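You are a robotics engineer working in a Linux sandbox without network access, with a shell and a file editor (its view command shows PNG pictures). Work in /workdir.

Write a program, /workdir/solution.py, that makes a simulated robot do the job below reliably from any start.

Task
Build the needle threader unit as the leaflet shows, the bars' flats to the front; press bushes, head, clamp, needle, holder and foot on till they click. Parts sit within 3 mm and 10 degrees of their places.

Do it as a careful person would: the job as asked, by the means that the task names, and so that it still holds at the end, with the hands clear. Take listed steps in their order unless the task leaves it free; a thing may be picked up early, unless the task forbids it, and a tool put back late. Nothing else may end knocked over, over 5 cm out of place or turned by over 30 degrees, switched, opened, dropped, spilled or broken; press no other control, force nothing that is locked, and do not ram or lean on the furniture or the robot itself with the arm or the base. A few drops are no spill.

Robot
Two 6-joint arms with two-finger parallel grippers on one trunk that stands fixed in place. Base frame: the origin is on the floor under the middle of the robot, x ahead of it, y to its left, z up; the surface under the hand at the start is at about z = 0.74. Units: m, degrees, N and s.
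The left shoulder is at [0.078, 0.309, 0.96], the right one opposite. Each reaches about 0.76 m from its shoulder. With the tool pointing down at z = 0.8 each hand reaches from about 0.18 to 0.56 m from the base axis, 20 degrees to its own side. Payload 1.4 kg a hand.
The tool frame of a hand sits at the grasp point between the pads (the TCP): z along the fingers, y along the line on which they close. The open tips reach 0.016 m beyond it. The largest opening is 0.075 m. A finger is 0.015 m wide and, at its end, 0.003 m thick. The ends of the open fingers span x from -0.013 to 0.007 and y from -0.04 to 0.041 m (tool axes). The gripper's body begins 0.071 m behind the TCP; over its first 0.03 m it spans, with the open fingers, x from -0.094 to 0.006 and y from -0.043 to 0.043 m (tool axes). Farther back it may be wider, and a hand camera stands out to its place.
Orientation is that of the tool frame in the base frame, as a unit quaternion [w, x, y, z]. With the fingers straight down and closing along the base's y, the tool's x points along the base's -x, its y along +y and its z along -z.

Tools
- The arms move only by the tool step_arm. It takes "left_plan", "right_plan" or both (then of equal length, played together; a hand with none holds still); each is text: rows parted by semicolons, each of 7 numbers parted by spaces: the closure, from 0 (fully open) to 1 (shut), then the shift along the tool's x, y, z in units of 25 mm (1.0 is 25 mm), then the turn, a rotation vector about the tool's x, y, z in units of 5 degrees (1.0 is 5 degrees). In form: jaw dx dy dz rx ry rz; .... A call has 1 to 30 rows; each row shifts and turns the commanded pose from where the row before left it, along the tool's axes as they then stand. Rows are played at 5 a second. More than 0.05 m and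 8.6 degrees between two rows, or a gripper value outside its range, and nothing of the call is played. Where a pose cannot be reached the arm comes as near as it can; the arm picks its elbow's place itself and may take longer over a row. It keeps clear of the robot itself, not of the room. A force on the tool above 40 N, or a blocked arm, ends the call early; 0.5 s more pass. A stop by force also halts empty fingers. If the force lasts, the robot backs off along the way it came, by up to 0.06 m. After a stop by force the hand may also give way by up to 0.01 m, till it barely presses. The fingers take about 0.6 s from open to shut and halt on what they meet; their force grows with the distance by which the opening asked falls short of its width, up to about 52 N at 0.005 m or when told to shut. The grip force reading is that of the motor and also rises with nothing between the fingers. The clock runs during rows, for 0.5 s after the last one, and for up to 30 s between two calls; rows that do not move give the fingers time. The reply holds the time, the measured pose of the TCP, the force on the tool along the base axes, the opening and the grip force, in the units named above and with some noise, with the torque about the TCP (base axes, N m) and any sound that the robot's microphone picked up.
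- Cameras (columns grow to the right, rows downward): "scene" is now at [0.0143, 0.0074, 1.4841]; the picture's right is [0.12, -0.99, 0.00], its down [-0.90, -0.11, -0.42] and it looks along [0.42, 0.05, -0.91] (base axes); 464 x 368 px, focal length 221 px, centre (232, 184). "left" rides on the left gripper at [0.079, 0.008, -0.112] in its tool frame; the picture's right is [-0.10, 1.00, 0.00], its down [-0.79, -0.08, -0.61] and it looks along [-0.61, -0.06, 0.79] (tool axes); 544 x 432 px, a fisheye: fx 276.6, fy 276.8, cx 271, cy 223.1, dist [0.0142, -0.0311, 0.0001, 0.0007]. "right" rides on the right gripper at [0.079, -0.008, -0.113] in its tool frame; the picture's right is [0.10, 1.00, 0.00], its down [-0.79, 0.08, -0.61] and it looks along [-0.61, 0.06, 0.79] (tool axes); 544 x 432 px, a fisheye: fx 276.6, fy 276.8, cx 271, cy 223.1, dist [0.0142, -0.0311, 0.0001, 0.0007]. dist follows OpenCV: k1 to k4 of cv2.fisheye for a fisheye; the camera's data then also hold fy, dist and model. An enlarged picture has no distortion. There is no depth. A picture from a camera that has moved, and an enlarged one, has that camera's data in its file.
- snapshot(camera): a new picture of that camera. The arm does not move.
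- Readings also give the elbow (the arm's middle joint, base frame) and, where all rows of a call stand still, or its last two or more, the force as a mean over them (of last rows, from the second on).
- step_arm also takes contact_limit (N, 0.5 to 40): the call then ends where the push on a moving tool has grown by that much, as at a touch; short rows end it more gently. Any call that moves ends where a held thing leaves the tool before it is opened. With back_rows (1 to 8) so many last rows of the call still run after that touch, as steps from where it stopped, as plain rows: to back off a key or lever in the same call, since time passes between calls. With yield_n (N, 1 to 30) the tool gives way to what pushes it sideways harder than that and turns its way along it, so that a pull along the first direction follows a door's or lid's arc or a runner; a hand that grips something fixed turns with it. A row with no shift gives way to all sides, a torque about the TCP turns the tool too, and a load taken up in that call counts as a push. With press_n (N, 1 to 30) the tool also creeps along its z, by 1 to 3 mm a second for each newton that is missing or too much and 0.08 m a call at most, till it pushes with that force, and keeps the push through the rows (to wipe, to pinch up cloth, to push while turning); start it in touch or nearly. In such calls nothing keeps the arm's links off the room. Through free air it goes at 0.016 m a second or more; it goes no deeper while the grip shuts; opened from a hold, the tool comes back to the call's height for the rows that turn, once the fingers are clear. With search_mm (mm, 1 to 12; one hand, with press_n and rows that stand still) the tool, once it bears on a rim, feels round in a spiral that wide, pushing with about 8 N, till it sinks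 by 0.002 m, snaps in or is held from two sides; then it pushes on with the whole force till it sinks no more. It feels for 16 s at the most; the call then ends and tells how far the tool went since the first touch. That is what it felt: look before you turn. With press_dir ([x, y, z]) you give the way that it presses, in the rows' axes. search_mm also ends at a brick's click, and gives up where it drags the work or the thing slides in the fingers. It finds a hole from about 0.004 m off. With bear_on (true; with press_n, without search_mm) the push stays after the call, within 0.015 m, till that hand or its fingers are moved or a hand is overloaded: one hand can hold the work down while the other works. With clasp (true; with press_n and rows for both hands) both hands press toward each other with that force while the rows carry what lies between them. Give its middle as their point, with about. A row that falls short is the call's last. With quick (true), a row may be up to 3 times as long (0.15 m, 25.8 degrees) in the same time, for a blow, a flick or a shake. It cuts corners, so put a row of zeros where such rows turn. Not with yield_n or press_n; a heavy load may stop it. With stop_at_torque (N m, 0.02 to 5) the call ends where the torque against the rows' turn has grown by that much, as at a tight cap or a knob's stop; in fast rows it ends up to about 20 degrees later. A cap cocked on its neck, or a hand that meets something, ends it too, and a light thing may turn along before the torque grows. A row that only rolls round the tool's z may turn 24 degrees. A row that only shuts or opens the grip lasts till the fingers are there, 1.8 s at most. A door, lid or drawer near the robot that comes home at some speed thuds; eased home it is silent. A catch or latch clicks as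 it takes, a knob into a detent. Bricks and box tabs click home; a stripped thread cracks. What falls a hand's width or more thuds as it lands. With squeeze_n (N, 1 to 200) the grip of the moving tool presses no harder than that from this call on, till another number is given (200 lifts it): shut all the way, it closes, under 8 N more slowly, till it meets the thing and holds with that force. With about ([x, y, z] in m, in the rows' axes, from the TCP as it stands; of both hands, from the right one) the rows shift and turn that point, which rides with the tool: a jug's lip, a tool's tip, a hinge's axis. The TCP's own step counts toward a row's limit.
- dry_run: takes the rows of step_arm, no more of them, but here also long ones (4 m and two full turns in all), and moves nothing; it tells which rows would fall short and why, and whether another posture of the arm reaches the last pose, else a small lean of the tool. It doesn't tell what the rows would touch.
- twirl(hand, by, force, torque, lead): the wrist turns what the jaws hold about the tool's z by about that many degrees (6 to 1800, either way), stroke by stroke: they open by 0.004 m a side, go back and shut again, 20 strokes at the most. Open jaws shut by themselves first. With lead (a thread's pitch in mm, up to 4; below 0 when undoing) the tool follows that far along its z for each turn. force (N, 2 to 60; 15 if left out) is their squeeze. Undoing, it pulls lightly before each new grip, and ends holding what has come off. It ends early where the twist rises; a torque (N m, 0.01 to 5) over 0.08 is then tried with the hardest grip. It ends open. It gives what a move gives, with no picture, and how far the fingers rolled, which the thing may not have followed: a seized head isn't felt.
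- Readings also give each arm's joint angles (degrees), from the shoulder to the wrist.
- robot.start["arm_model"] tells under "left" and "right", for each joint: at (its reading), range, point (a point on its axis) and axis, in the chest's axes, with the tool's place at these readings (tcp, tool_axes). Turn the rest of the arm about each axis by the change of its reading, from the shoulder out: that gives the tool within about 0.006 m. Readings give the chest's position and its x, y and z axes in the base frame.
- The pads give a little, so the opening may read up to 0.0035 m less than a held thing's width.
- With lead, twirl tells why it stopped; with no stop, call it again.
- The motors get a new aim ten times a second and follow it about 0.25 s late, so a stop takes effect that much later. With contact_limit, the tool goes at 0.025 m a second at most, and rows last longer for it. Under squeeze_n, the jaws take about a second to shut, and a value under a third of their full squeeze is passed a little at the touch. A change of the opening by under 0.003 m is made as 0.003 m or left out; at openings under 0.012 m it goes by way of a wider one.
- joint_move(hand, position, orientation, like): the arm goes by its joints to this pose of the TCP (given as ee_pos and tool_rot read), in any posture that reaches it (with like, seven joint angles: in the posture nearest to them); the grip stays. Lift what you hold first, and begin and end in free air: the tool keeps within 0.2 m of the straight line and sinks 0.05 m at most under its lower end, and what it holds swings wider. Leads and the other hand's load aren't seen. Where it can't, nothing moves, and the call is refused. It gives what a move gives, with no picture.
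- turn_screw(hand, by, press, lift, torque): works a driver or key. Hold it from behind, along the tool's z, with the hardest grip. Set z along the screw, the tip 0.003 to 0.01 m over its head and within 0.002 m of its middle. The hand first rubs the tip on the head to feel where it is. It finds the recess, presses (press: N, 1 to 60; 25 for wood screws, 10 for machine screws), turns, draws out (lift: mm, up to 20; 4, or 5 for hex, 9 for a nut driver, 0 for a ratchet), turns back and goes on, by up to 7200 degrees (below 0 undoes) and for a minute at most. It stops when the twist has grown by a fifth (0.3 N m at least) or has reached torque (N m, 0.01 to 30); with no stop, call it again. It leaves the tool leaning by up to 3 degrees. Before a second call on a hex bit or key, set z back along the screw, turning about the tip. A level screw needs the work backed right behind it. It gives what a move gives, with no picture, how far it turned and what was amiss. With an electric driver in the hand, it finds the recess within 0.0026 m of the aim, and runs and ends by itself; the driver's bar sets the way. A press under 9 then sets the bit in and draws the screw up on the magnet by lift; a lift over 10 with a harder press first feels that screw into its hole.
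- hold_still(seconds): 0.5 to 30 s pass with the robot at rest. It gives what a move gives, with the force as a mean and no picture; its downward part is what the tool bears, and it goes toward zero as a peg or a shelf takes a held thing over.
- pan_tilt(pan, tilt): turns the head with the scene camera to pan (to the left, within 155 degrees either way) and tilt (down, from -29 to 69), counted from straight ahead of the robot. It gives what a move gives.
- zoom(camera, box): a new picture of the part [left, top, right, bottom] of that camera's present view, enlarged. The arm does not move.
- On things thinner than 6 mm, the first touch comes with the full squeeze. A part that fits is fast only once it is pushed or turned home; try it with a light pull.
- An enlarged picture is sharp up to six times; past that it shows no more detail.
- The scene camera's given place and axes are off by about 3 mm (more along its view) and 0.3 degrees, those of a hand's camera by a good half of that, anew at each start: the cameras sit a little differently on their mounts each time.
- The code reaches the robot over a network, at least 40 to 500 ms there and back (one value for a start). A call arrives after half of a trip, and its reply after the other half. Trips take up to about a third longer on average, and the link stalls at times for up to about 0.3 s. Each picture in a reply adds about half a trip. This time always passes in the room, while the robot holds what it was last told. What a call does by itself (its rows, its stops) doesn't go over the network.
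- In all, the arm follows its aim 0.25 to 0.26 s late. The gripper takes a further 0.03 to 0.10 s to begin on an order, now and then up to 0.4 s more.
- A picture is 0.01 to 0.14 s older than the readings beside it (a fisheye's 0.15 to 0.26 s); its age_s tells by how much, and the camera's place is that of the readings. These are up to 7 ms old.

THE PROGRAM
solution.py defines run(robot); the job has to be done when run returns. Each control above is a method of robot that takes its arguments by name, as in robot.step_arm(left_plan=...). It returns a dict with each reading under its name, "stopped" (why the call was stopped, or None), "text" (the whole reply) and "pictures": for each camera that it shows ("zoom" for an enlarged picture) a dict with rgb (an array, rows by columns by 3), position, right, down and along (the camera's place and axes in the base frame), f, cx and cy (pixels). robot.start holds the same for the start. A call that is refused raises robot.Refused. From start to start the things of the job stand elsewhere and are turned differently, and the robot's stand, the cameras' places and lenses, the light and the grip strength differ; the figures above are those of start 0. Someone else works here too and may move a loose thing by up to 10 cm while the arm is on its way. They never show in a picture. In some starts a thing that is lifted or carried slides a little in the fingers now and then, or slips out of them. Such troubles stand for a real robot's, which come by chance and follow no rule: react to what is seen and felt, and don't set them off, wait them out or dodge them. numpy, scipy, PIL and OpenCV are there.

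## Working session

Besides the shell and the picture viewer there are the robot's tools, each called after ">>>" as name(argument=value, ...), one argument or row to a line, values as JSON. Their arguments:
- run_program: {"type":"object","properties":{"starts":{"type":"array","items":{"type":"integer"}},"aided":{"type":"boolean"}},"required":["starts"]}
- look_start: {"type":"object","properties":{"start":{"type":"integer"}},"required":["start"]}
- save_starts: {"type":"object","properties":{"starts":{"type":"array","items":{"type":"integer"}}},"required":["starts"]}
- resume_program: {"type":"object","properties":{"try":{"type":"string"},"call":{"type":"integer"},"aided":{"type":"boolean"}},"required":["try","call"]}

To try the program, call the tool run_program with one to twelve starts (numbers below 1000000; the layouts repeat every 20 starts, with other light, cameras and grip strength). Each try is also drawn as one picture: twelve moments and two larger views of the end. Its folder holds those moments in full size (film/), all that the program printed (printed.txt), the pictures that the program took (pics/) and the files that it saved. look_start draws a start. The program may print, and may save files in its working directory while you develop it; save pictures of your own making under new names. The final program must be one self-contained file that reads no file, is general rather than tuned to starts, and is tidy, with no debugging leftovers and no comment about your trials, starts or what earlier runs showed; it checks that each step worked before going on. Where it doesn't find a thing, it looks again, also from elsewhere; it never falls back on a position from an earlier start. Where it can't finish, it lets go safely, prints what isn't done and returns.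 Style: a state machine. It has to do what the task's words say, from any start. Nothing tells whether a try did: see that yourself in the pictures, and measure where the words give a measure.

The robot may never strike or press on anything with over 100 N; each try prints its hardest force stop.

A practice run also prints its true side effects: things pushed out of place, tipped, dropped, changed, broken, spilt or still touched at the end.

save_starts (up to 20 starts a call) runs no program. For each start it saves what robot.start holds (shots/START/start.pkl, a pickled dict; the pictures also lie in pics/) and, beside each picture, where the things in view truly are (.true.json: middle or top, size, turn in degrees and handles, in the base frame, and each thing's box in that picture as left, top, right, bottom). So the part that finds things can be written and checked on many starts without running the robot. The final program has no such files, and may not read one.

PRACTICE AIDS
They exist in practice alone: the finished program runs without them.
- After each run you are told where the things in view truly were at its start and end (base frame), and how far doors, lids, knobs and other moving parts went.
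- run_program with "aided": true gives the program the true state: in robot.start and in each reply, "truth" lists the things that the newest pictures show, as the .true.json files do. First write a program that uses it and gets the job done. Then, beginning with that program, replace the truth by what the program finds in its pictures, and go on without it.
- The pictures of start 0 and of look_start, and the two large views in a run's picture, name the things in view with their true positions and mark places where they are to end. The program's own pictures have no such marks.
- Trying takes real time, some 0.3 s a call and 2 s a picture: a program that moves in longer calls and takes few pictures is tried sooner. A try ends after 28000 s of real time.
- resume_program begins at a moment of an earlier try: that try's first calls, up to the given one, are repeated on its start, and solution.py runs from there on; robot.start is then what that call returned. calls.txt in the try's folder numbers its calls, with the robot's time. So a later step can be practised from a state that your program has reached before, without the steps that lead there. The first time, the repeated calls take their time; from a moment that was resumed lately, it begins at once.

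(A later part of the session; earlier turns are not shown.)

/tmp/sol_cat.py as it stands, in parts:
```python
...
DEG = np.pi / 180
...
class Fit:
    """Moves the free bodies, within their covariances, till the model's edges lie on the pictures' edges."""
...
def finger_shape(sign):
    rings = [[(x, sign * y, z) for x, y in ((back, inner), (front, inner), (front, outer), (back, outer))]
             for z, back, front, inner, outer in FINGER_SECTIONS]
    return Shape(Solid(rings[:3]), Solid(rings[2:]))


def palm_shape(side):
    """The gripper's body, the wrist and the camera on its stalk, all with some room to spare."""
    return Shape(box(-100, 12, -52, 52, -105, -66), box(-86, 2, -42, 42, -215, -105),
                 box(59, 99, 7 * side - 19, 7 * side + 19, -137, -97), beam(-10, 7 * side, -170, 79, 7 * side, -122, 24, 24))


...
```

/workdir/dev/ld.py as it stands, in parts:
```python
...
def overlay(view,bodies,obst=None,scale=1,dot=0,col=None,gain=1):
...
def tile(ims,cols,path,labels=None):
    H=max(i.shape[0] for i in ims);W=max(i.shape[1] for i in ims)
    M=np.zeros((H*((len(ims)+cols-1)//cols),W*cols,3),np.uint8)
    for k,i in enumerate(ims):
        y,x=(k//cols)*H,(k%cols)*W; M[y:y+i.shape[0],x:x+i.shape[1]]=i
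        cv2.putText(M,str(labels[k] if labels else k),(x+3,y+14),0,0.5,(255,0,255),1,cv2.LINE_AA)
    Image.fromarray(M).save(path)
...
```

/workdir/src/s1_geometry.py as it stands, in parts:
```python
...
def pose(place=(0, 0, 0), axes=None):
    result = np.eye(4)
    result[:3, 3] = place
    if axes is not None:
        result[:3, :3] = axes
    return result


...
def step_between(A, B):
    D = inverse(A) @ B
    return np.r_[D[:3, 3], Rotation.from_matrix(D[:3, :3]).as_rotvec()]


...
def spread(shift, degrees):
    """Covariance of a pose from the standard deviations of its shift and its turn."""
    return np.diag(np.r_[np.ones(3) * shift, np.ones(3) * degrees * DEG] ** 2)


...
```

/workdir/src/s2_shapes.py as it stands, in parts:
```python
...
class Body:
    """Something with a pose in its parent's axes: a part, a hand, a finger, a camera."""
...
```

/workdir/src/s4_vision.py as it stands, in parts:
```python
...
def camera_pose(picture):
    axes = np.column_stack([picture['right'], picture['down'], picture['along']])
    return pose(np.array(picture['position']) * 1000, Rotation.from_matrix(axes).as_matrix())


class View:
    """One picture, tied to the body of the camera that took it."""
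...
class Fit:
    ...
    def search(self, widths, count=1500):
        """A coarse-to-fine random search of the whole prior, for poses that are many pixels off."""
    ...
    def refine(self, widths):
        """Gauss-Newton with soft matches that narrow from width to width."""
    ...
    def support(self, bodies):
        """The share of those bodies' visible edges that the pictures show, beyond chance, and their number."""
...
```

```bash
cd /workdir && cat src/s6_bench.py; cat dev/ld.py; cat solution.py
```

```text
# ---------------------------------------------------------------- the bench: where things are, and finding them

def resting_poses(part):
    """The poses in which the part can lie on a level surface at height zero."""
    hulls = [ConvexHull(solid.points) for solid in part.shape.solids if solid.planes is not None or isinstance(solid, Wire)]
    centre = np.average([h.points.mean(0) for h in hulls], axis=0, weights=[h.volume for h in hulls])
    planes = ConvexHull(part.shape.points).equations
    heights = -(planes[:, :3] @ centre + planes[:, 3])
    downs = []
    for k in np.argsort(heights):
        down = planes[k, :3]
        stable = (planes[:, :3] @ (centre + heights[k] * down) + planes[:, 3]).max() < 0.05
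        if stable and all(abs(down[2] - d[2]) > 0.25 if part.yaws is None else down @ d < 0.95 for d in downs):
            downs.append(down)
    poses = []
    for down in downs:
        axis = np.cross(down, -UP)
        axes = turn((unit(axis) if np.linalg.norm(axis) > 1e-3 else np.eye(3)[1]) * np.arccos(np.clip(-down[2], -1, 1)))
        poses.append(pose(-axes @ centre * [1, 1, 0] - UP * (part.shape.points @ axes[2]).min(), axes))
    return poses


def upright(T):
    """The pose with its lean taken out."""
    axis = np.cross(T[:3, 2], UP)
    return pose(T[:3, 3], turn(unit(axis) * np.arccos(np.clip(T[2, 2], -1, 1))) @ T[:3, :3])


class Bench:
    """The board with its stands, the frame and the parts."""

    def __init__(self, robot):
        self.robot = robot
        shapes = make_shapes()
        self.board = Body('board', np.eye(4), None, shapes['mat'], weight=0.3)
        self.stands, self.frame, self.room = (Body(name, np.eye(4), self.board, shapes[name]) for name in ('stands', 'frame', 'room'))
        self.plate = Body('plate', np.eye(4), None, Shape(box(-120, 163, -420, 420, 835, 869)))
        self.parts = make_parts()
        for part in self.parts:
            part.parent, part.shape = self.board, shapes['bush' if 'bush' in part.name else part.name.replace(' ', '_')]
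        self.named = {body.name: body for body in self.parts + [self.frame]}

    def things(self, but=None):
        return [self.board, self.stands, self.frame] + [part for part in self.parts if part.known and part is not but]

    def floor(self, place):
        """The height of the board or the table under a point."""
        x, y, _ = carry(inverse(self.board.local), place)
        return self.board.local[2, 3] + (0.2 if -178 < x < 124 and -310 < y < 300 else TABLE)

    # the head's camera

    def view(self, camera=None, box=None):
        if box is None:
            picture = self.robot.snapshot(camera='scene')['pictures']['scene']
        else:
            picture = self.robot.zoom(camera='scene', box=box)['pictures']['zoom']
        return View(picture, camera or Body('head', camera_pose(picture)))

    def face(self, place):
        self.robot.pan_tilt(pan=np.arctan2(place[1], place[0]) / DEG, tilt=min(np.arctan2(730, np.hypot(*place[:2])) / DEG, 68))

    def close_up(self, whole, place, width):
        return self.view(whole.camera, whole.box_at(place, width, width * 0.79))

    def guess_board(self, view):
        """A rough pose of the board from the green patch that is most like it."""
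        red, green, blue = cv2.GaussianBlur(view.image, (0, 0), 1).transpose(2, 0, 1)
        guesses = []
        for limit in np.linspace(-0.04, 0.1, 8):
            count, labels, stats, _ = cv2.connectedComponentsWithStats(((green - red > limit * (green + red)) & (green > 1.1 * blue)).astype(np.uint8))
            for k in np.flatnonzero(stats[1:, cv2.CC_STAT_AREA] > 1500) + 1:
                points = view.on_level(np.argwhere(labels == k)[:, ::-1] + 0.5, BOARD_HEIGHT)[:, :2].astype(np.float32)
                yaw = ((cv2.minAreaRect(points)[2] + 45) % 90 - 45) * DEG
                (near, right), (far, left) = np.percentile(points @ about(2, yaw)[:2, :2], [0.2, 99.8], axis=0)
                misfit = abs(left - right - 598) + max(far - near - 290, 0.3 * (290 - far + near))
                guesses.append((misfit, pose(about(2, yaw) @ [far - 118, (left + right) / 2 + 5, BOARD_HEIGHT], about(2, yaw))))
        return min(guesses, key=lambda guess: guess[0], default=(np.inf, None))

    def find_board(self):
        for pan, tilt in ((0, 60), (25, 58), (-25, 58), (0, 45)):
            self.robot.pan_tilt(pan=pan, tilt=tilt)
            whole = self.view()
            misfit, guess = self.guess_board(whole)
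            if misfit < 80:
                self.board.local, self.board.cov = guess, spread([12, 12, 2], [0.2, 0.2, 2])
                fit = Fit([self.close_up(whole, guess[:3, 3], 170)], self.things(), self.things() + [self.plate], [self.board])
                fit.search([8, 4, 2])
                fit.refine([2, 1.5, 1, 1])
                if fit.support([self.stands, self.frame])[0] > 0.2:
                    self.board.local = upright(self.board.local)
                    return True
        return False

    # loose parts

    def strangers(self, view, others):
        """Pixels at which something lies that the model does not explain, the most marked first."""
        smooth = cv2.GaussianBlur(view.rgb, (0, 0), 0.8)
        change = np.log(smooth + 15.0) - np.log(cv2.medianBlur(smooth, 2 * int(view.focal[0] / 36) + 1) + 15.0)
        light = change.mean(2)
        mask = (np.maximum(np.abs(light) / 0.3, np.linalg.norm(change - light[..., None], axis=2) / 0.16) > 1).astype(np.uint8)
        for body in others + self.things()[1:] + [self.plate]:
            for solid in body.shape.solids:
                outline = cv2.convexHull(view.project(carry(body.world(), solid.points)).clip(-3000, 3000).astype(np.int32))
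                cv2.polylines(cv2.fillConvexPoly(mask, outline, 0), [outline], True, 0, 4)
        for solid in self.board.shape.solids[0], self.room.shape.solids[1]:
            for ring in solid.points.reshape(2, -1, 3):
                cv2.polylines(mask, [view.project(carry(self.board.local, ring)).astype(np.int32)], True, 0, 5)
        _, _, stats, centres = cv2.connectedComponentsWithStats(cv2.morphologyEx(mask, cv2.MORPH_CLOSE, np.ones((5, 5), np.uint8)))
        areas = stats[1:, cv2.CC_STAT_AREA] * (1000 / view.focal[0]) ** 2
        return [centres[k + 1] + 0.5 for k in np.argsort(-areas) if 20 < areas[k] < 2500]

    def match(self, part, view, place, radius, others):
        """Lays the part, within radius of the place, in the resting pose that fits the picture best; gives how well."""
        around = others + [body for body in self.things(part) if body is self.board or body.shape.reaches(body.world(), place, 110)]
        part.parent, part.cov = None, spread(1.5, 6)
        grid = np.mgrid[-1:1:17j, -1:1:17j, 0:1].reshape(3, -1).T * radius
        width = max(round(np.ptp(view.project(place + grid[:2]), axis=0).max()), 2)
        trials = []
        for rest in resting_poses(part):
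            for yaw in range(0, 1 if part.yaws is None and abs(rest[2, 2]) > 0.99 else 360, 15):
                part.local = pose((*place[:2], self.floor(place)), about(2, yaw * DEG)) @ rest
                found = view.samples([part], [part] + around)
                if len(found['owner']) > 8:
                    pixels, normals, _ = view.linearise(found['points'], found['along'], [], [])
                    shifts = view.project(place + grid) - view.project(place)
                    u, v = np.clip(pixels + shifts[:, None], 0, view.size - 1).astype(int).transpose(2, 0, 1)
                    scores = view.closeness(width)[View.bins(normals), v, u] @ found['weight'] / (found['weight'].sum() + 10)
                    trials.append((scores.max(), pose(grid[scores.argmax()]) @ part.local))
        results = [(0, part.local)]
        for _, part.local in sorted(trials, key=lambda trial: -trial[0])[:6]:
            part.cov = lying_spread(part.local, radius / 8, 6)
            fit = Fit([view], [part], [part] + around, [part])
            fit.refine([width, width / 2 + 0.5, 1.5, 1])
            fit.resample()
            share, count = fit.support([part])
            results.append((share * count / (count + 15), part.local))
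        quality, part.local = max(results, key=lambda result: result[0])
        return quality

    def scan(self, part, others):
        """Looks the board and the table round it over for a loose part; gives its likely poses with their quality."""
        self.face(self.board.local[:3, 3])
        whole = self.view()
        whole.camera.cov = spread(4, 0.4)
        views = [self.close_up(whole, carry(self.board.local, (x, y, 0)), 110) for x in (-110, 100) for y in (-235, 0, 235)]
        fit = Fit(views, self.things(part), self.things(part) + others + [self.plate], [whole.camera])
        fit.search([6, 3])
        fit.refine([2, 1.5, 1, 1])
        finds = []
        for view in views:
            for pixel in self.strangers(view, others)[:12]:
                place = view.on_level(pixel, self.floor(view.on_level(pixel, BOARD_HEIGHT)) + 7)
                x, y, _ = carry(inverse(self.board.local), place)
                if -260 < x < 200 and abs(y) < 400 and view.contains(pixel, 12) and ('bush' not in part.name or bronze(view, pixel)):
                    finds.append((self.match(part, view, place, 8, others), part.local))
        finds.sort(key=lambda find: -find[0])
        return [find for k, find in enumerate(finds) if all(np.linalg.norm(find[1][:3, 3] - better[:3, 3]) > 22 for _, better in finds[:k])]


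def lying_spread(T, shift, degrees):
    """The covariance, in its own axes, of a pose that is only free to slide and swivel on a level surface."""
    back = block_diag(T[:3, :3].T, T[:3, :3].T)
    return back @ spread([shift, shift, 0.3], [1.5, 1.5, degrees]) @ back.T


def bronze(view, pixel):
    red, green, blue = cv2.getRectSubPix(view.image, (15, 15), tuple(pixel)).transpose(2, 0, 1)
    return np.mean((red > 1.12 * green) & (green > 1.45 * blue)) > 0.25
import glob,pickle,json,time,sys
from PIL import Image, ImageDraw
SRC=''.join(open(f).read() for f in sorted(glob.glob('/workdir/src/s[0-9]*.py')))
open('/tmp/sol_cat.py','w').write(SRC)
exec(compile(SRC,'/tmp/sol_cat.py','exec'))
np.set_printoptions(precision=2,suppress=True,linewidth=200)
def overlay(view,bodies,obst=None,scale=1,dot=0,col=None,gain=1):
    im=cv2.resize(np.clip(view.rgb*float(gain),0,255).astype(np.uint8),None,fx=scale,fy=scale,interpolation=cv2.INTER_CUBIC)
    s=view.samples(bodies,bodies if obst is None else obst)
    if len(s['owner']):
        u=view.project(s['points'])
        pl,st=view.edges_across(*view.linearise(s['points'],s['along'],[],[])[:2],4)
        hit=(st*(np.abs(pl)<1.25)).sum(1)>0.3
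        for p,h in zip(u*scale-0.5,hit):
            c=col or ((0,255,0) if h else (255,0,0))
            if dot: cv2.circle(im,(int(p[0]*16),int(p[1]*16)),int(dot*16),c,-1,cv2.LINE_AA,4)
            else: im[int(round(p[1])),int(round(p[0]))]=c
    return im
def tile(ims,cols,path,labels=None):
    H=max(i.shape[0] for i in ims);W=max(i.shape[1] for i in ims)
    M=np.zeros((H*((len(ims)+cols-1)//cols),W*cols,3),np.uint8)
    for k,i in enumerate(ims):
        y,x=(k//cols)*H,(k%cols)*W; M[y:y+i.shape[0],x:x+i.shape[1]]=i
        cv2.putText(M,str(labels[k] if labels else k),(x+3,y+14),0,0.5,(255,0,255),1,cv2.LINE_AA)
    Image.fromarray(M).save(path)
def kit_bodies(place,shapes=None):
    S=shapes or make_shapes(); kit=Body('kit',pose(place))
    return kit,[Body(n,pose(HOMES.get(n,(0,0,0))),kit,s) for n,s in S.items() if n in HOMES or n in('mat','frame','stands')]
def group_views(g,sel=None):
    C=camera_pose(g['pics'][0][1]); tool=Body('h',C@pose((0,0,130))); cam=Body('c',pose((0,0,-130)),tool); tool.cov=spread(6,3.5)
    return tool,cam,[View(c,cam,inverse(C)@camera_pose(c)) for n,c in g['pics']]
def tri(obs):
    A=0;b=0
    for v,u in obs:
        d=v.rays(np.array([u],float))[0]; M=np.eye(3)-np.outer(d,d); A=A+M; b=b+M@v.world()[:3,3]
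    X=np.linalg.solve(A,b); return X,max(np.linalg.norm(v.project(X)-u) for v,u in obs)
def tool_pose(st,side):
    q=st[side+'_tool_rot']; return pose(np.array(st[side+'_ee_pos'])*1000,Rotation.from_quat([*q[1:],q[0]]).as_matrix())
import sys,os; sys.path.insert(0,'/workdir/dev')
from ld import *
def run(robot):
    no=int(os.getcwd().split('start')[-1]); out=open('log.txt','w'); rng=np.random.default_rng(no)
    H=[Hand(robot,'left'),Hand(robot,'right')]; pics={}
    for h in H: h.jump(joints(h.side,pose((250,520*h.side,1000),tool_axes(45*h.side,10))))
    robot.pan_tilt(pan=0,tilt=60)
    p=robot.snapshot(camera='scene')['pictures']['scene']; pics['whole']=p
    v=View(p,Body('s',camera_pose(p)))
    rgb=v.image; m=((rgb[...,1]-rgb[...,0])>0.06*(rgb[...,1]+rgb[...,0]))&(rgb[...,1]>rgb[...,2])
    n,lab,stats,_=cv2.connectedComponentsWithStats(m.astype(np.uint8)); k=1+np.argmax(stats[1:,4])
    P=v.on_level(np.argwhere(lab==k)[:,::-1]+0.5,753); K=np.array([np.percentile(P[:,0],99.5)-120,(np.percentile(P[:,1],99.5)+np.percentile(P[:,1],.5))/2+5,753]); print(K,file=out)
    robot.pan_tilt(pan=np.degrees(np.arctan2(K[1],K[0])),tilt=np.degrees(np.arctan2(730,K[0])))
    p=robot.snapshot(camera='scene')['pictures']['scene']; pics['whole2']=p; v=View(p,Body('s',camera_pose(p)))
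    for x in (-110,90):
        for y in (-230,0,230):
            u=v.project(K+[x,y,0]); pics[x,y]=robot.zoom(camera='scene',box=[int(u[0])-52,int(u[1])-41,int(u[0])+52,int(u[1])+41])['pictures']['zoom']
    for h in H:
        for gap in (45,14):
            h.open_to(gap); h.wait(1)
            pics[h.name,gap]=(h.gap,h.mount,robot.zoom(camera=h.name,box=[172,160,372,360])['pictures']['zoom'])
    pickle.dump(pics,open('pics.pkl','wb'))
    if no%20<3:
        h=H[0]; print(robot.dry_run(left_plan='0 0 0 0 0 0 0'),file=out)
        for P,yaw,lean in (((420,330,900),0,35),((450,100,990),-30,40)):
            G=pose(P,tool_axes(yaw,lean)); h.travel([joints(1,raised(G,40)),joints(1,G)]); print('travel',h.miss(G,np.zeros(3))[0][:3],file=out)
            for k in range(6):
                G=pose(rng.normal(0,1,3)*(8 if k%2==0 else 1))@G; t0=robot.hold_still(seconds=0.5)['time']; log=[]
                old=h.play
                def play(a,**k): old(a,**k); log.append((len(a),h.miss(G,np.zeros(3))[0][:3].round(1).tolist()))
                h.play=play; ok=h.settle(G,np.zeros(3),0.3,1.5 if k>1 else None); h.play=old
                e=h.miss(G,np.zeros(3))[0]
                print(ok,round(robot.hold_still(seconds=0.5)['time']-t0),e[:3],e[3:]/DEG,log,file=out,flush=True)
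        print(h.lag/DEG,file=out)
```

View /workdir/start0/pics/000_scene.png

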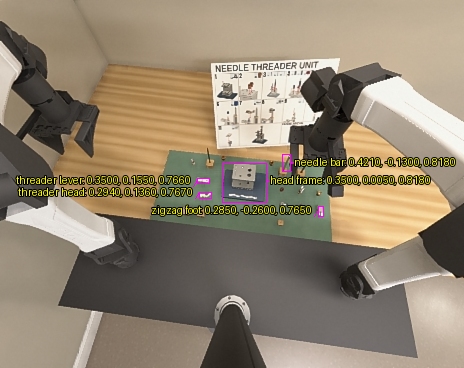

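```bash
cd /workdir && ls -lat /tmp/*.png | head -40; ls pics | head; python3 -c "
import json
d=json.load(open('shots/0/pics/000_scene.true.json')) if False else None
import glob
print(glob.glob('shots/0/*')+glob.glob('shots/0/pics/*'))
"
```

```text
-rw-r--r-- 1 agent agent 1094735 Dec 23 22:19 /tmp/a.png
-rw-r--r-- 1 agent agent 2895969 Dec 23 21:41 /tmp/b.png
-rw-r--r-- 1 agent agent  411709 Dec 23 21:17 /tmp/p.png
-rw-r--r-- 1 agent agent 4326819 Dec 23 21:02 /tmp/m1.png
-rw-r--r-- 1 agent agent 1277428 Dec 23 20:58 /tmp/m2.png
-rw-r--r-- 1 agent agent  404889 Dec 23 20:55 /tmp/z12.png
-rw-r--r-- 1 agent agent  425175 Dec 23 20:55 /tmp/z11.png
-rw-r--r-- 1 agent agent  404125 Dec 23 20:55 /tmp/z10.png
-rw-r--r-- 1 agent agent  404605 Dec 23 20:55 /tmp/z09.png
-rw-r--r-- 1 agent agent  413665 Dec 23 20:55 /tmp/z08.png
-rw-r--r-- 1 agent agent  424213 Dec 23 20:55 /tmp/z07.png
-rw-r--r-- 1 agent agent  446738 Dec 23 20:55 /tmp/z06.png
-rw-r--r-- 1 agent agent  431140 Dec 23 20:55 /tmp/z05.png
-rw-r--r-- 1 agent agent  409193 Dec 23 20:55 /tmp/z04.png
-rw-r--r-- 1 agent agent  404366 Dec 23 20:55 /tmp/z03.png
-rw-r--r-- 1 agent agent  410213 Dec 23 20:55 /tmp/z02.png
-rw-r--r-- 1 agent agent  432778 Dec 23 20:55 /tmp/z01.png
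-rw-r--r-- 1 agent agent  436227 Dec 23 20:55 /tmp/z00.png
-rw-r--r-- 1 agent agent 1028524 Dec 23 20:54 /tmp/m.png
-rw-r--r-- 1 agent agent  495026 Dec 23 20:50 /tmp/parts.png
-rw-r--r-- 1 agent agent 1112715 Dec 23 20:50 /tmp/leaf.png
['shots/0/start.pkl', 'shots/0/pics', 'shots/0/pics/000_scene.png', 'shots/0/pics/000_left.json', 'shots/0/pics/000_left.png', 'shots/0/pics/000_scene.json', 'shots/0/pics/000_scene.true.json', 'shots/0/pics/000_right.true.json', 'shots/0/pics/000_right.png', 'shots/0/pics/000_left.true.json', 'shots/0/pics/000_right.json']
```

View /tmp/leaf.png

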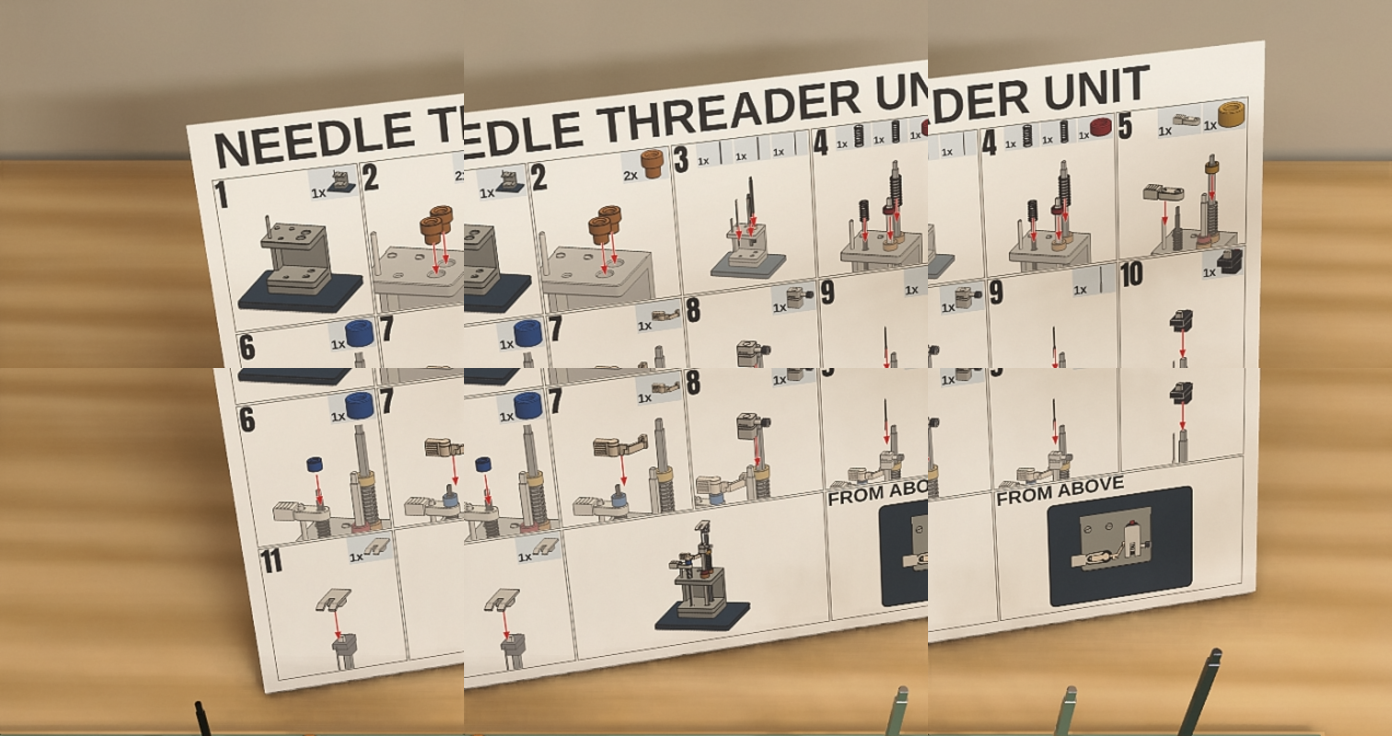

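View /tmp/parts.png

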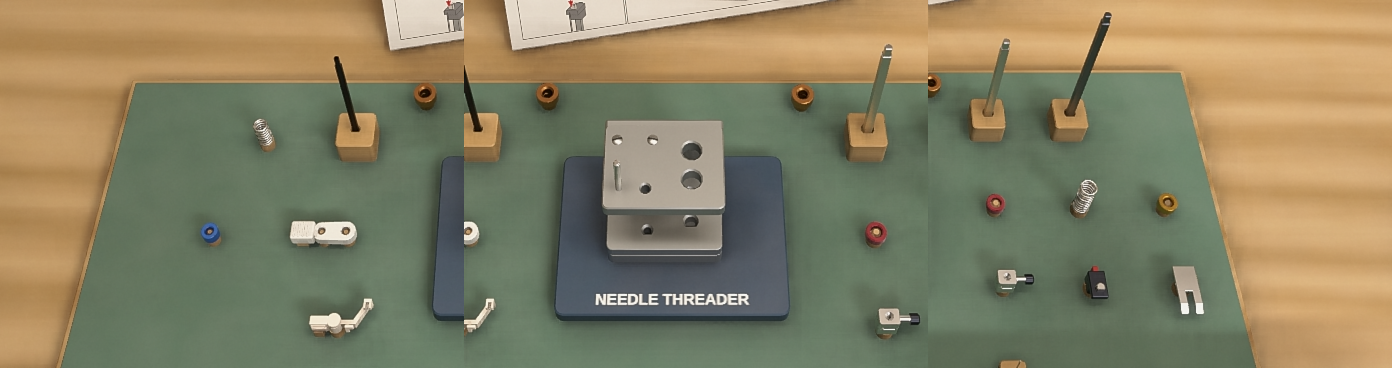

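```bash
cd /workdir && python3 -c "
import json
for k in (0,6,13):
  d=json.load(open(f'shots/{k}/pics/000_scene.true.json'))
  print(json.dumps(d)[:1500])
"; ls runs/016_start20; cat runs/016_start20/calls.txt | head -20
```

```text
{"time_s": 0.0, "things": [{"name": "threader shaft", "centre": [0.42, 0.14, 0.812], "size": [0.005, 0.004, 0.118], "yaw": -90.0, "tilt": 0, "foot_top_z": [0.753, 0.87]}, {"name": "needle bar", "centre": [0.421, -0.13, 0.818], "size": [0.007, 0.006, 0.13], "yaw": -90.0, "tilt": 0, "foot_top_z": [0.753, 0.883], "box": [282, 154, 290, 171]}, {"name": "presser bar", "centre": [0.421, -0.195, 0.835], "size": [0.007, 0.006, 0.164], "yaw": -90.0, "tilt": 0, "foot_top_z": [0.753, 0.917]}, {"name": "oil ring", "centre": [0.35, -0.13, 0.764], "size": [0.014, 0.014, 0.007], "yaw": -90.0, "tilt": 0, "foot_top_z": [0.761, 0.768]}, {"name": "presser spring", "centre": [0.35, -0.195, 0.778], "size": [0.013, 0.013, 0.034], "yaw": -90.0, "tilt": 0, "foot_top_z": [0.761, 0.795]}, {"name": "presser collar", "centre": [0.35, -0.26, 0.765], "size": [0.014, 0.014, 0.008], "yaw": -90.0, "tilt": 0, "foot_top_z": [0.761, 0.769]}, {"name": "return spring", "centre": [0.42, 0.205, 0.772], "size": [0.01, 0.01, 0.022], "yaw": -90.0, "tilt": 0, "foot_top_z": [0.761, 0.783]}, {"name": "threader lever", "centre": [0.35, 0.155, 0.766], "size": [0.042, 0.013, 0.01], "yaw": -90.0, "tilt": 0, "foot_top_z": [0.761, 0.771], "box": [197, 178, 209, 183]}, {"name": "stop collar", "centre": [0.35, 0.23, 0.765], "size": [0.011, 0.011, 0.008], "yaw": -90.0, "tilt": 0, "foot_top_z": [0.761, 0.769]}, {"name": "bronze bush", "centre": [0.452, -0.088, 0.761], "size": [0.016, 0.016, 0.017], "yaw": 123.0, "tilt": 0, "foot_t
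{"time_s": 0.0, "things": [{"name": "threader shaft", "centre": [0.47, 0.24, 0.812], "size": [0.005, 0.004, 0.118], "yaw": -90.0, "tilt": 0, "foot_top_z": [0.753, 0.87]}, {"name": "needle bar", "centre": [0.471, -0.03, 0.818], "size": [0.007, 0.006, 0.13], "yaw": -90.0, "tilt": 0, "foot_top_z": [0.753, 0.883]}, {"name": "presser bar", "centre": [0.471, -0.095, 0.835], "size": [0.007, 0.006, 0.164], "yaw": -90.0, "tilt": 0, "foot_top_z": [0.753, 0.917]}, {"name": "oil ring", "centre": [0.4, -0.03, 0.764], "size": [0.014, 0.014, 0.007], "yaw": -90.0, "tilt": 0, "foot_top_z": [0.761, 0.768]}, {"name": "presser spring", "centre": [0.4, -0.095, 0.778], "size": [0.013, 0.013, 0.034], "yaw": -90.0, "tilt": 0, "foot_top_z": [0.761, 0.795]}, {"name": "presser collar", "centre": [0.4, -0.16, 0.765], "size": [0.014, 0.014, 0.008], "yaw": -90.0, "tilt": 0, "foot_top_z": [0.761, 0.769]}, {"name": "return spring", "centre": [0.47, 0.305, 0.772], "size": [0.01, 0.01, 0.022], "yaw": -90.0, "tilt": 0, "foot_top_z": [0.761, 0.783]}, {"name": "threader lever", "centre": [0.4, 0.255, 0.766], "size": [0.042, 0.013, 0.01], "yaw": -90.0, "tilt": 0, "foot_top_z": [0.761, 0.771]}, {"name": "stop collar", "centre": [0.4, 0.33, 0.765], "size": [0.011, 0.011, 0.008], "yaw": -90.0, "tilt": 0, "foot_top_z": [0.761, 0.769]}, {"name": "bronze bush", "centre": [0.37, -0.024, 0.761], "size": [0.016, 0.016, 0.017], "yaw": -160.0, "tilt": 0, "foot_top_z": [0.753, 0.77]}, {"name": "bronze bush", "centre": [0.534
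{"time_s": 0.0, "things": [{"name": "threader shaft", "centre": [0.42, 0.24, 0.812], "size": [0.005, 0.004, 0.118], "yaw": -90.0, "tilt": 0, "foot_top_z": [0.753, 0.87]}, {"name": "needle bar", "centre": [0.421, -0.03, 0.818], "size": [0.007, 0.006, 0.13], "yaw": -90.0, "tilt": 0, "foot_top_z": [0.753, 0.883], "box": [272, 136, 279, 155]}, {"name": "presser bar", "centre": [0.421, -0.095, 0.835], "size": [0.007, 0.006, 0.164], "yaw": -90.0, "tilt": 0, "foot_top_z": [0.753, 0.917], "box": [291, 134, 305, 159]}, {"name": "oil ring", "centre": [0.35, -0.03, 0.764], "size": [0.014, 0.014, 0.007], "yaw": -90.0, "tilt": 0, "foot_top_z": [0.761, 0.768]}, {"name": "presser spring", "centre": [0.35, -0.095, 0.778], "size": [0.013, 0.013, 0.034], "yaw": -90.0, "tilt": 0, "foot_top_z": [0.761, 0.795], "box": [286, 173, 292, 181]}, {"name": "presser collar", "centre": [0.35, -0.16, 0.765], "size": [0.014, 0.014, 0.008], "yaw": -90.0, "tilt": 0, "foot_top_z": [0.761, 0.769]}, {"name": "return spring", "centre": [0.42, 0.305, 0.772], "size": [0.01, 0.01, 0.022], "yaw": -90.0, "tilt": 0, "foot_top_z": [0.761, 0.783]}, {"name": "threader lever", "centre": [0.35, 0.255, 0.766], "size": [0.042, 0.013, 0.01], "yaw": -90.0, "tilt": 0, "foot_top_z": [0.761, 0.771], "box": [179, 154, 192, 160]}, {"name": "stop collar", "centre": [0.35, 0.33, 0.765], "size": [0.011, 0.011, 0.008], "yaw": -90.0, "tilt": 0, "foot_top_z": [0.761, 0.769]}, {"name": "bronze bush", "centre": [0.507, 0.235, 0.748], "size"
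calls.txt
film
film.png
log.txt
pics
pics.pkl
printed.txt
solution.py
1 1.8 s joint_move
2 3.5 s joint_move
3 4.7 s pan_tilt
4 4.8 s snapshot
5 6.0 s pan_tilt
6 6.0 s snapshot
7 6.2 s zoom
8 6.3 s zoom
9 6.5 s zoom
10 6.6 s zoom
11 6.8 s zoom
12 6.9 s zoom
13 8.4 s step_arm
14 10.0 s hold_still
15 10.1 s zoom
16 11.5 s step_arm
17 13.1 s hold_still
18 13.2 s zoom
19 14.7 s step_arm
20 16.3 s hold_still
```

```bash
cd /workdir && export OMP_NUM_THREADS=1 && cat > /tmp/t1.py <<'E'
import sys; sys.path.insert(0,'/workdir/dev')
from ld import *
ims=[]
for no in (20,21,22,25,26,28):
  P=pickle.load(open(f'runs/016_start{no}/pics.pkl','rb'))
  for name in ('left','right'):
    tool=Body('t',np.eye(4),None,palm_shape(1)); F=[Body('f',np.eye(4),tool,finger_shape(s)) for s in (1,-1)]
    mount=P[name,45][1]; cam=Body('c',mount,tool); cam.cov=spread([1.5,1.5,3],0.17)
    out=[]
    for gap in (45,14):
        g,m,p=P[name,gap]; F[0].local,F[1].local=pose((0,g/2,0)),pose((0,-g/2,0))
        v=View(p,cam); f=Fit([v],F,F,[cam])
        if gap==45: f.search([8,4])
        f.refine([3,2,1.5,1,1]); cam.cov=f.cov+spread(0.1,0.01)
        out+=[step_between(mount,cam.local)/np.repeat([1,DEG],3),round(f.support(F)[0],2),g]
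        if no in(20,21) and name=='left': ims.append(overlay(v,F,gain=2.5,dot=1))
    print(no,name,*out)
print(p['f'],p['cx'],p['cy'],np.abs(camera_pose(P['left',45][2])-camera_pose(P['left',14][2])).max())
tile(ims,2,'/tmp/a.png')
E
python3 /tmp/t1.py
```

```text
20 left [ 0.47 -0.08  3.34  0.15 -0.18  0.16] 0.32 45.0 [ 0.24  0.08  3.48  0.26 -0.11  0.2 ] 0.34 14.1
20 right [ 0.97 -0.24  4.16  0.22 -0.31  0.12] 0.38 45.0 [ 0.75 -0.33  4.17  0.17 -0.25  0.17] 0.34 14.1
21 left [-0.77 -0.98  0.84  0.21  0.34 -0.25] 0.35 45.0 [-0.42 -0.87  0.81  0.26  0.24 -0.22] 0.36 14.0
21 right [ 0.1  -2.4   0.77  0.14 -0.4   0.2 ] 0.41 45.0 [-0.2  -2.38  0.94  0.13 -0.31  0.2 ] 0.36 14.0
22 left [ 0.31  0.85 -1.39  0.01  0.34 -0.25] 0.33 45.1 [ 0.32  0.86 -1.24  0.02  0.37 -0.29] 0.33 14.0
22 right [-0.33 -2.44  0.65  0.15 -0.08 -0.18] 0.32 45.1 [-0.15 -2.21  0.85  0.26 -0.14 -0.21] 0.34 14.0
25 left [-0.17 -0.17  0.76  0.21  0.31 -0.23] 0.35 45.0 [ 0.24 -0.16  0.72  0.22  0.18 -0.2 ] 0.33 14.1
25 right [-0.51 -0.75  2.97  0.18 -0.37  0.13] 0.42 45.0 [-0.6  -0.66  2.89  0.2  -0.37  0.26] 0.31 14.1
26 left [-1.18 -0.75  0.25  0.15  0.22 -0.2 ] 0.32 45.0 [-0.88 -0.69  0.25  0.18  0.13 -0.16] 0.34 14.0
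26 right [ 0.9   1.59 -1.37  0.15 -0.23 -0.04] 0.35 45.0 [ 0.66  1.7  -1.31  0.17 -0.17  0.01] 0.32 14.0
28 left [-0.43  1.27 -0.05  0.1   0.47 -0.1 ] 0.34 44.900000000000006 [-0.09  1.3   0.01  0.1   0.36 -0.06] 0.36 13.899999999999999
28 right [ 0.67 -0.12 -1.24  0.04 -0.29  0.08] 0.39 44.900000000000006 [ 0.38 -0.14 -1.21 -0.   -0.2   0.12] 0.33 13.899999999999999
656.5 268.8 165.2 0.2999999999999545
```

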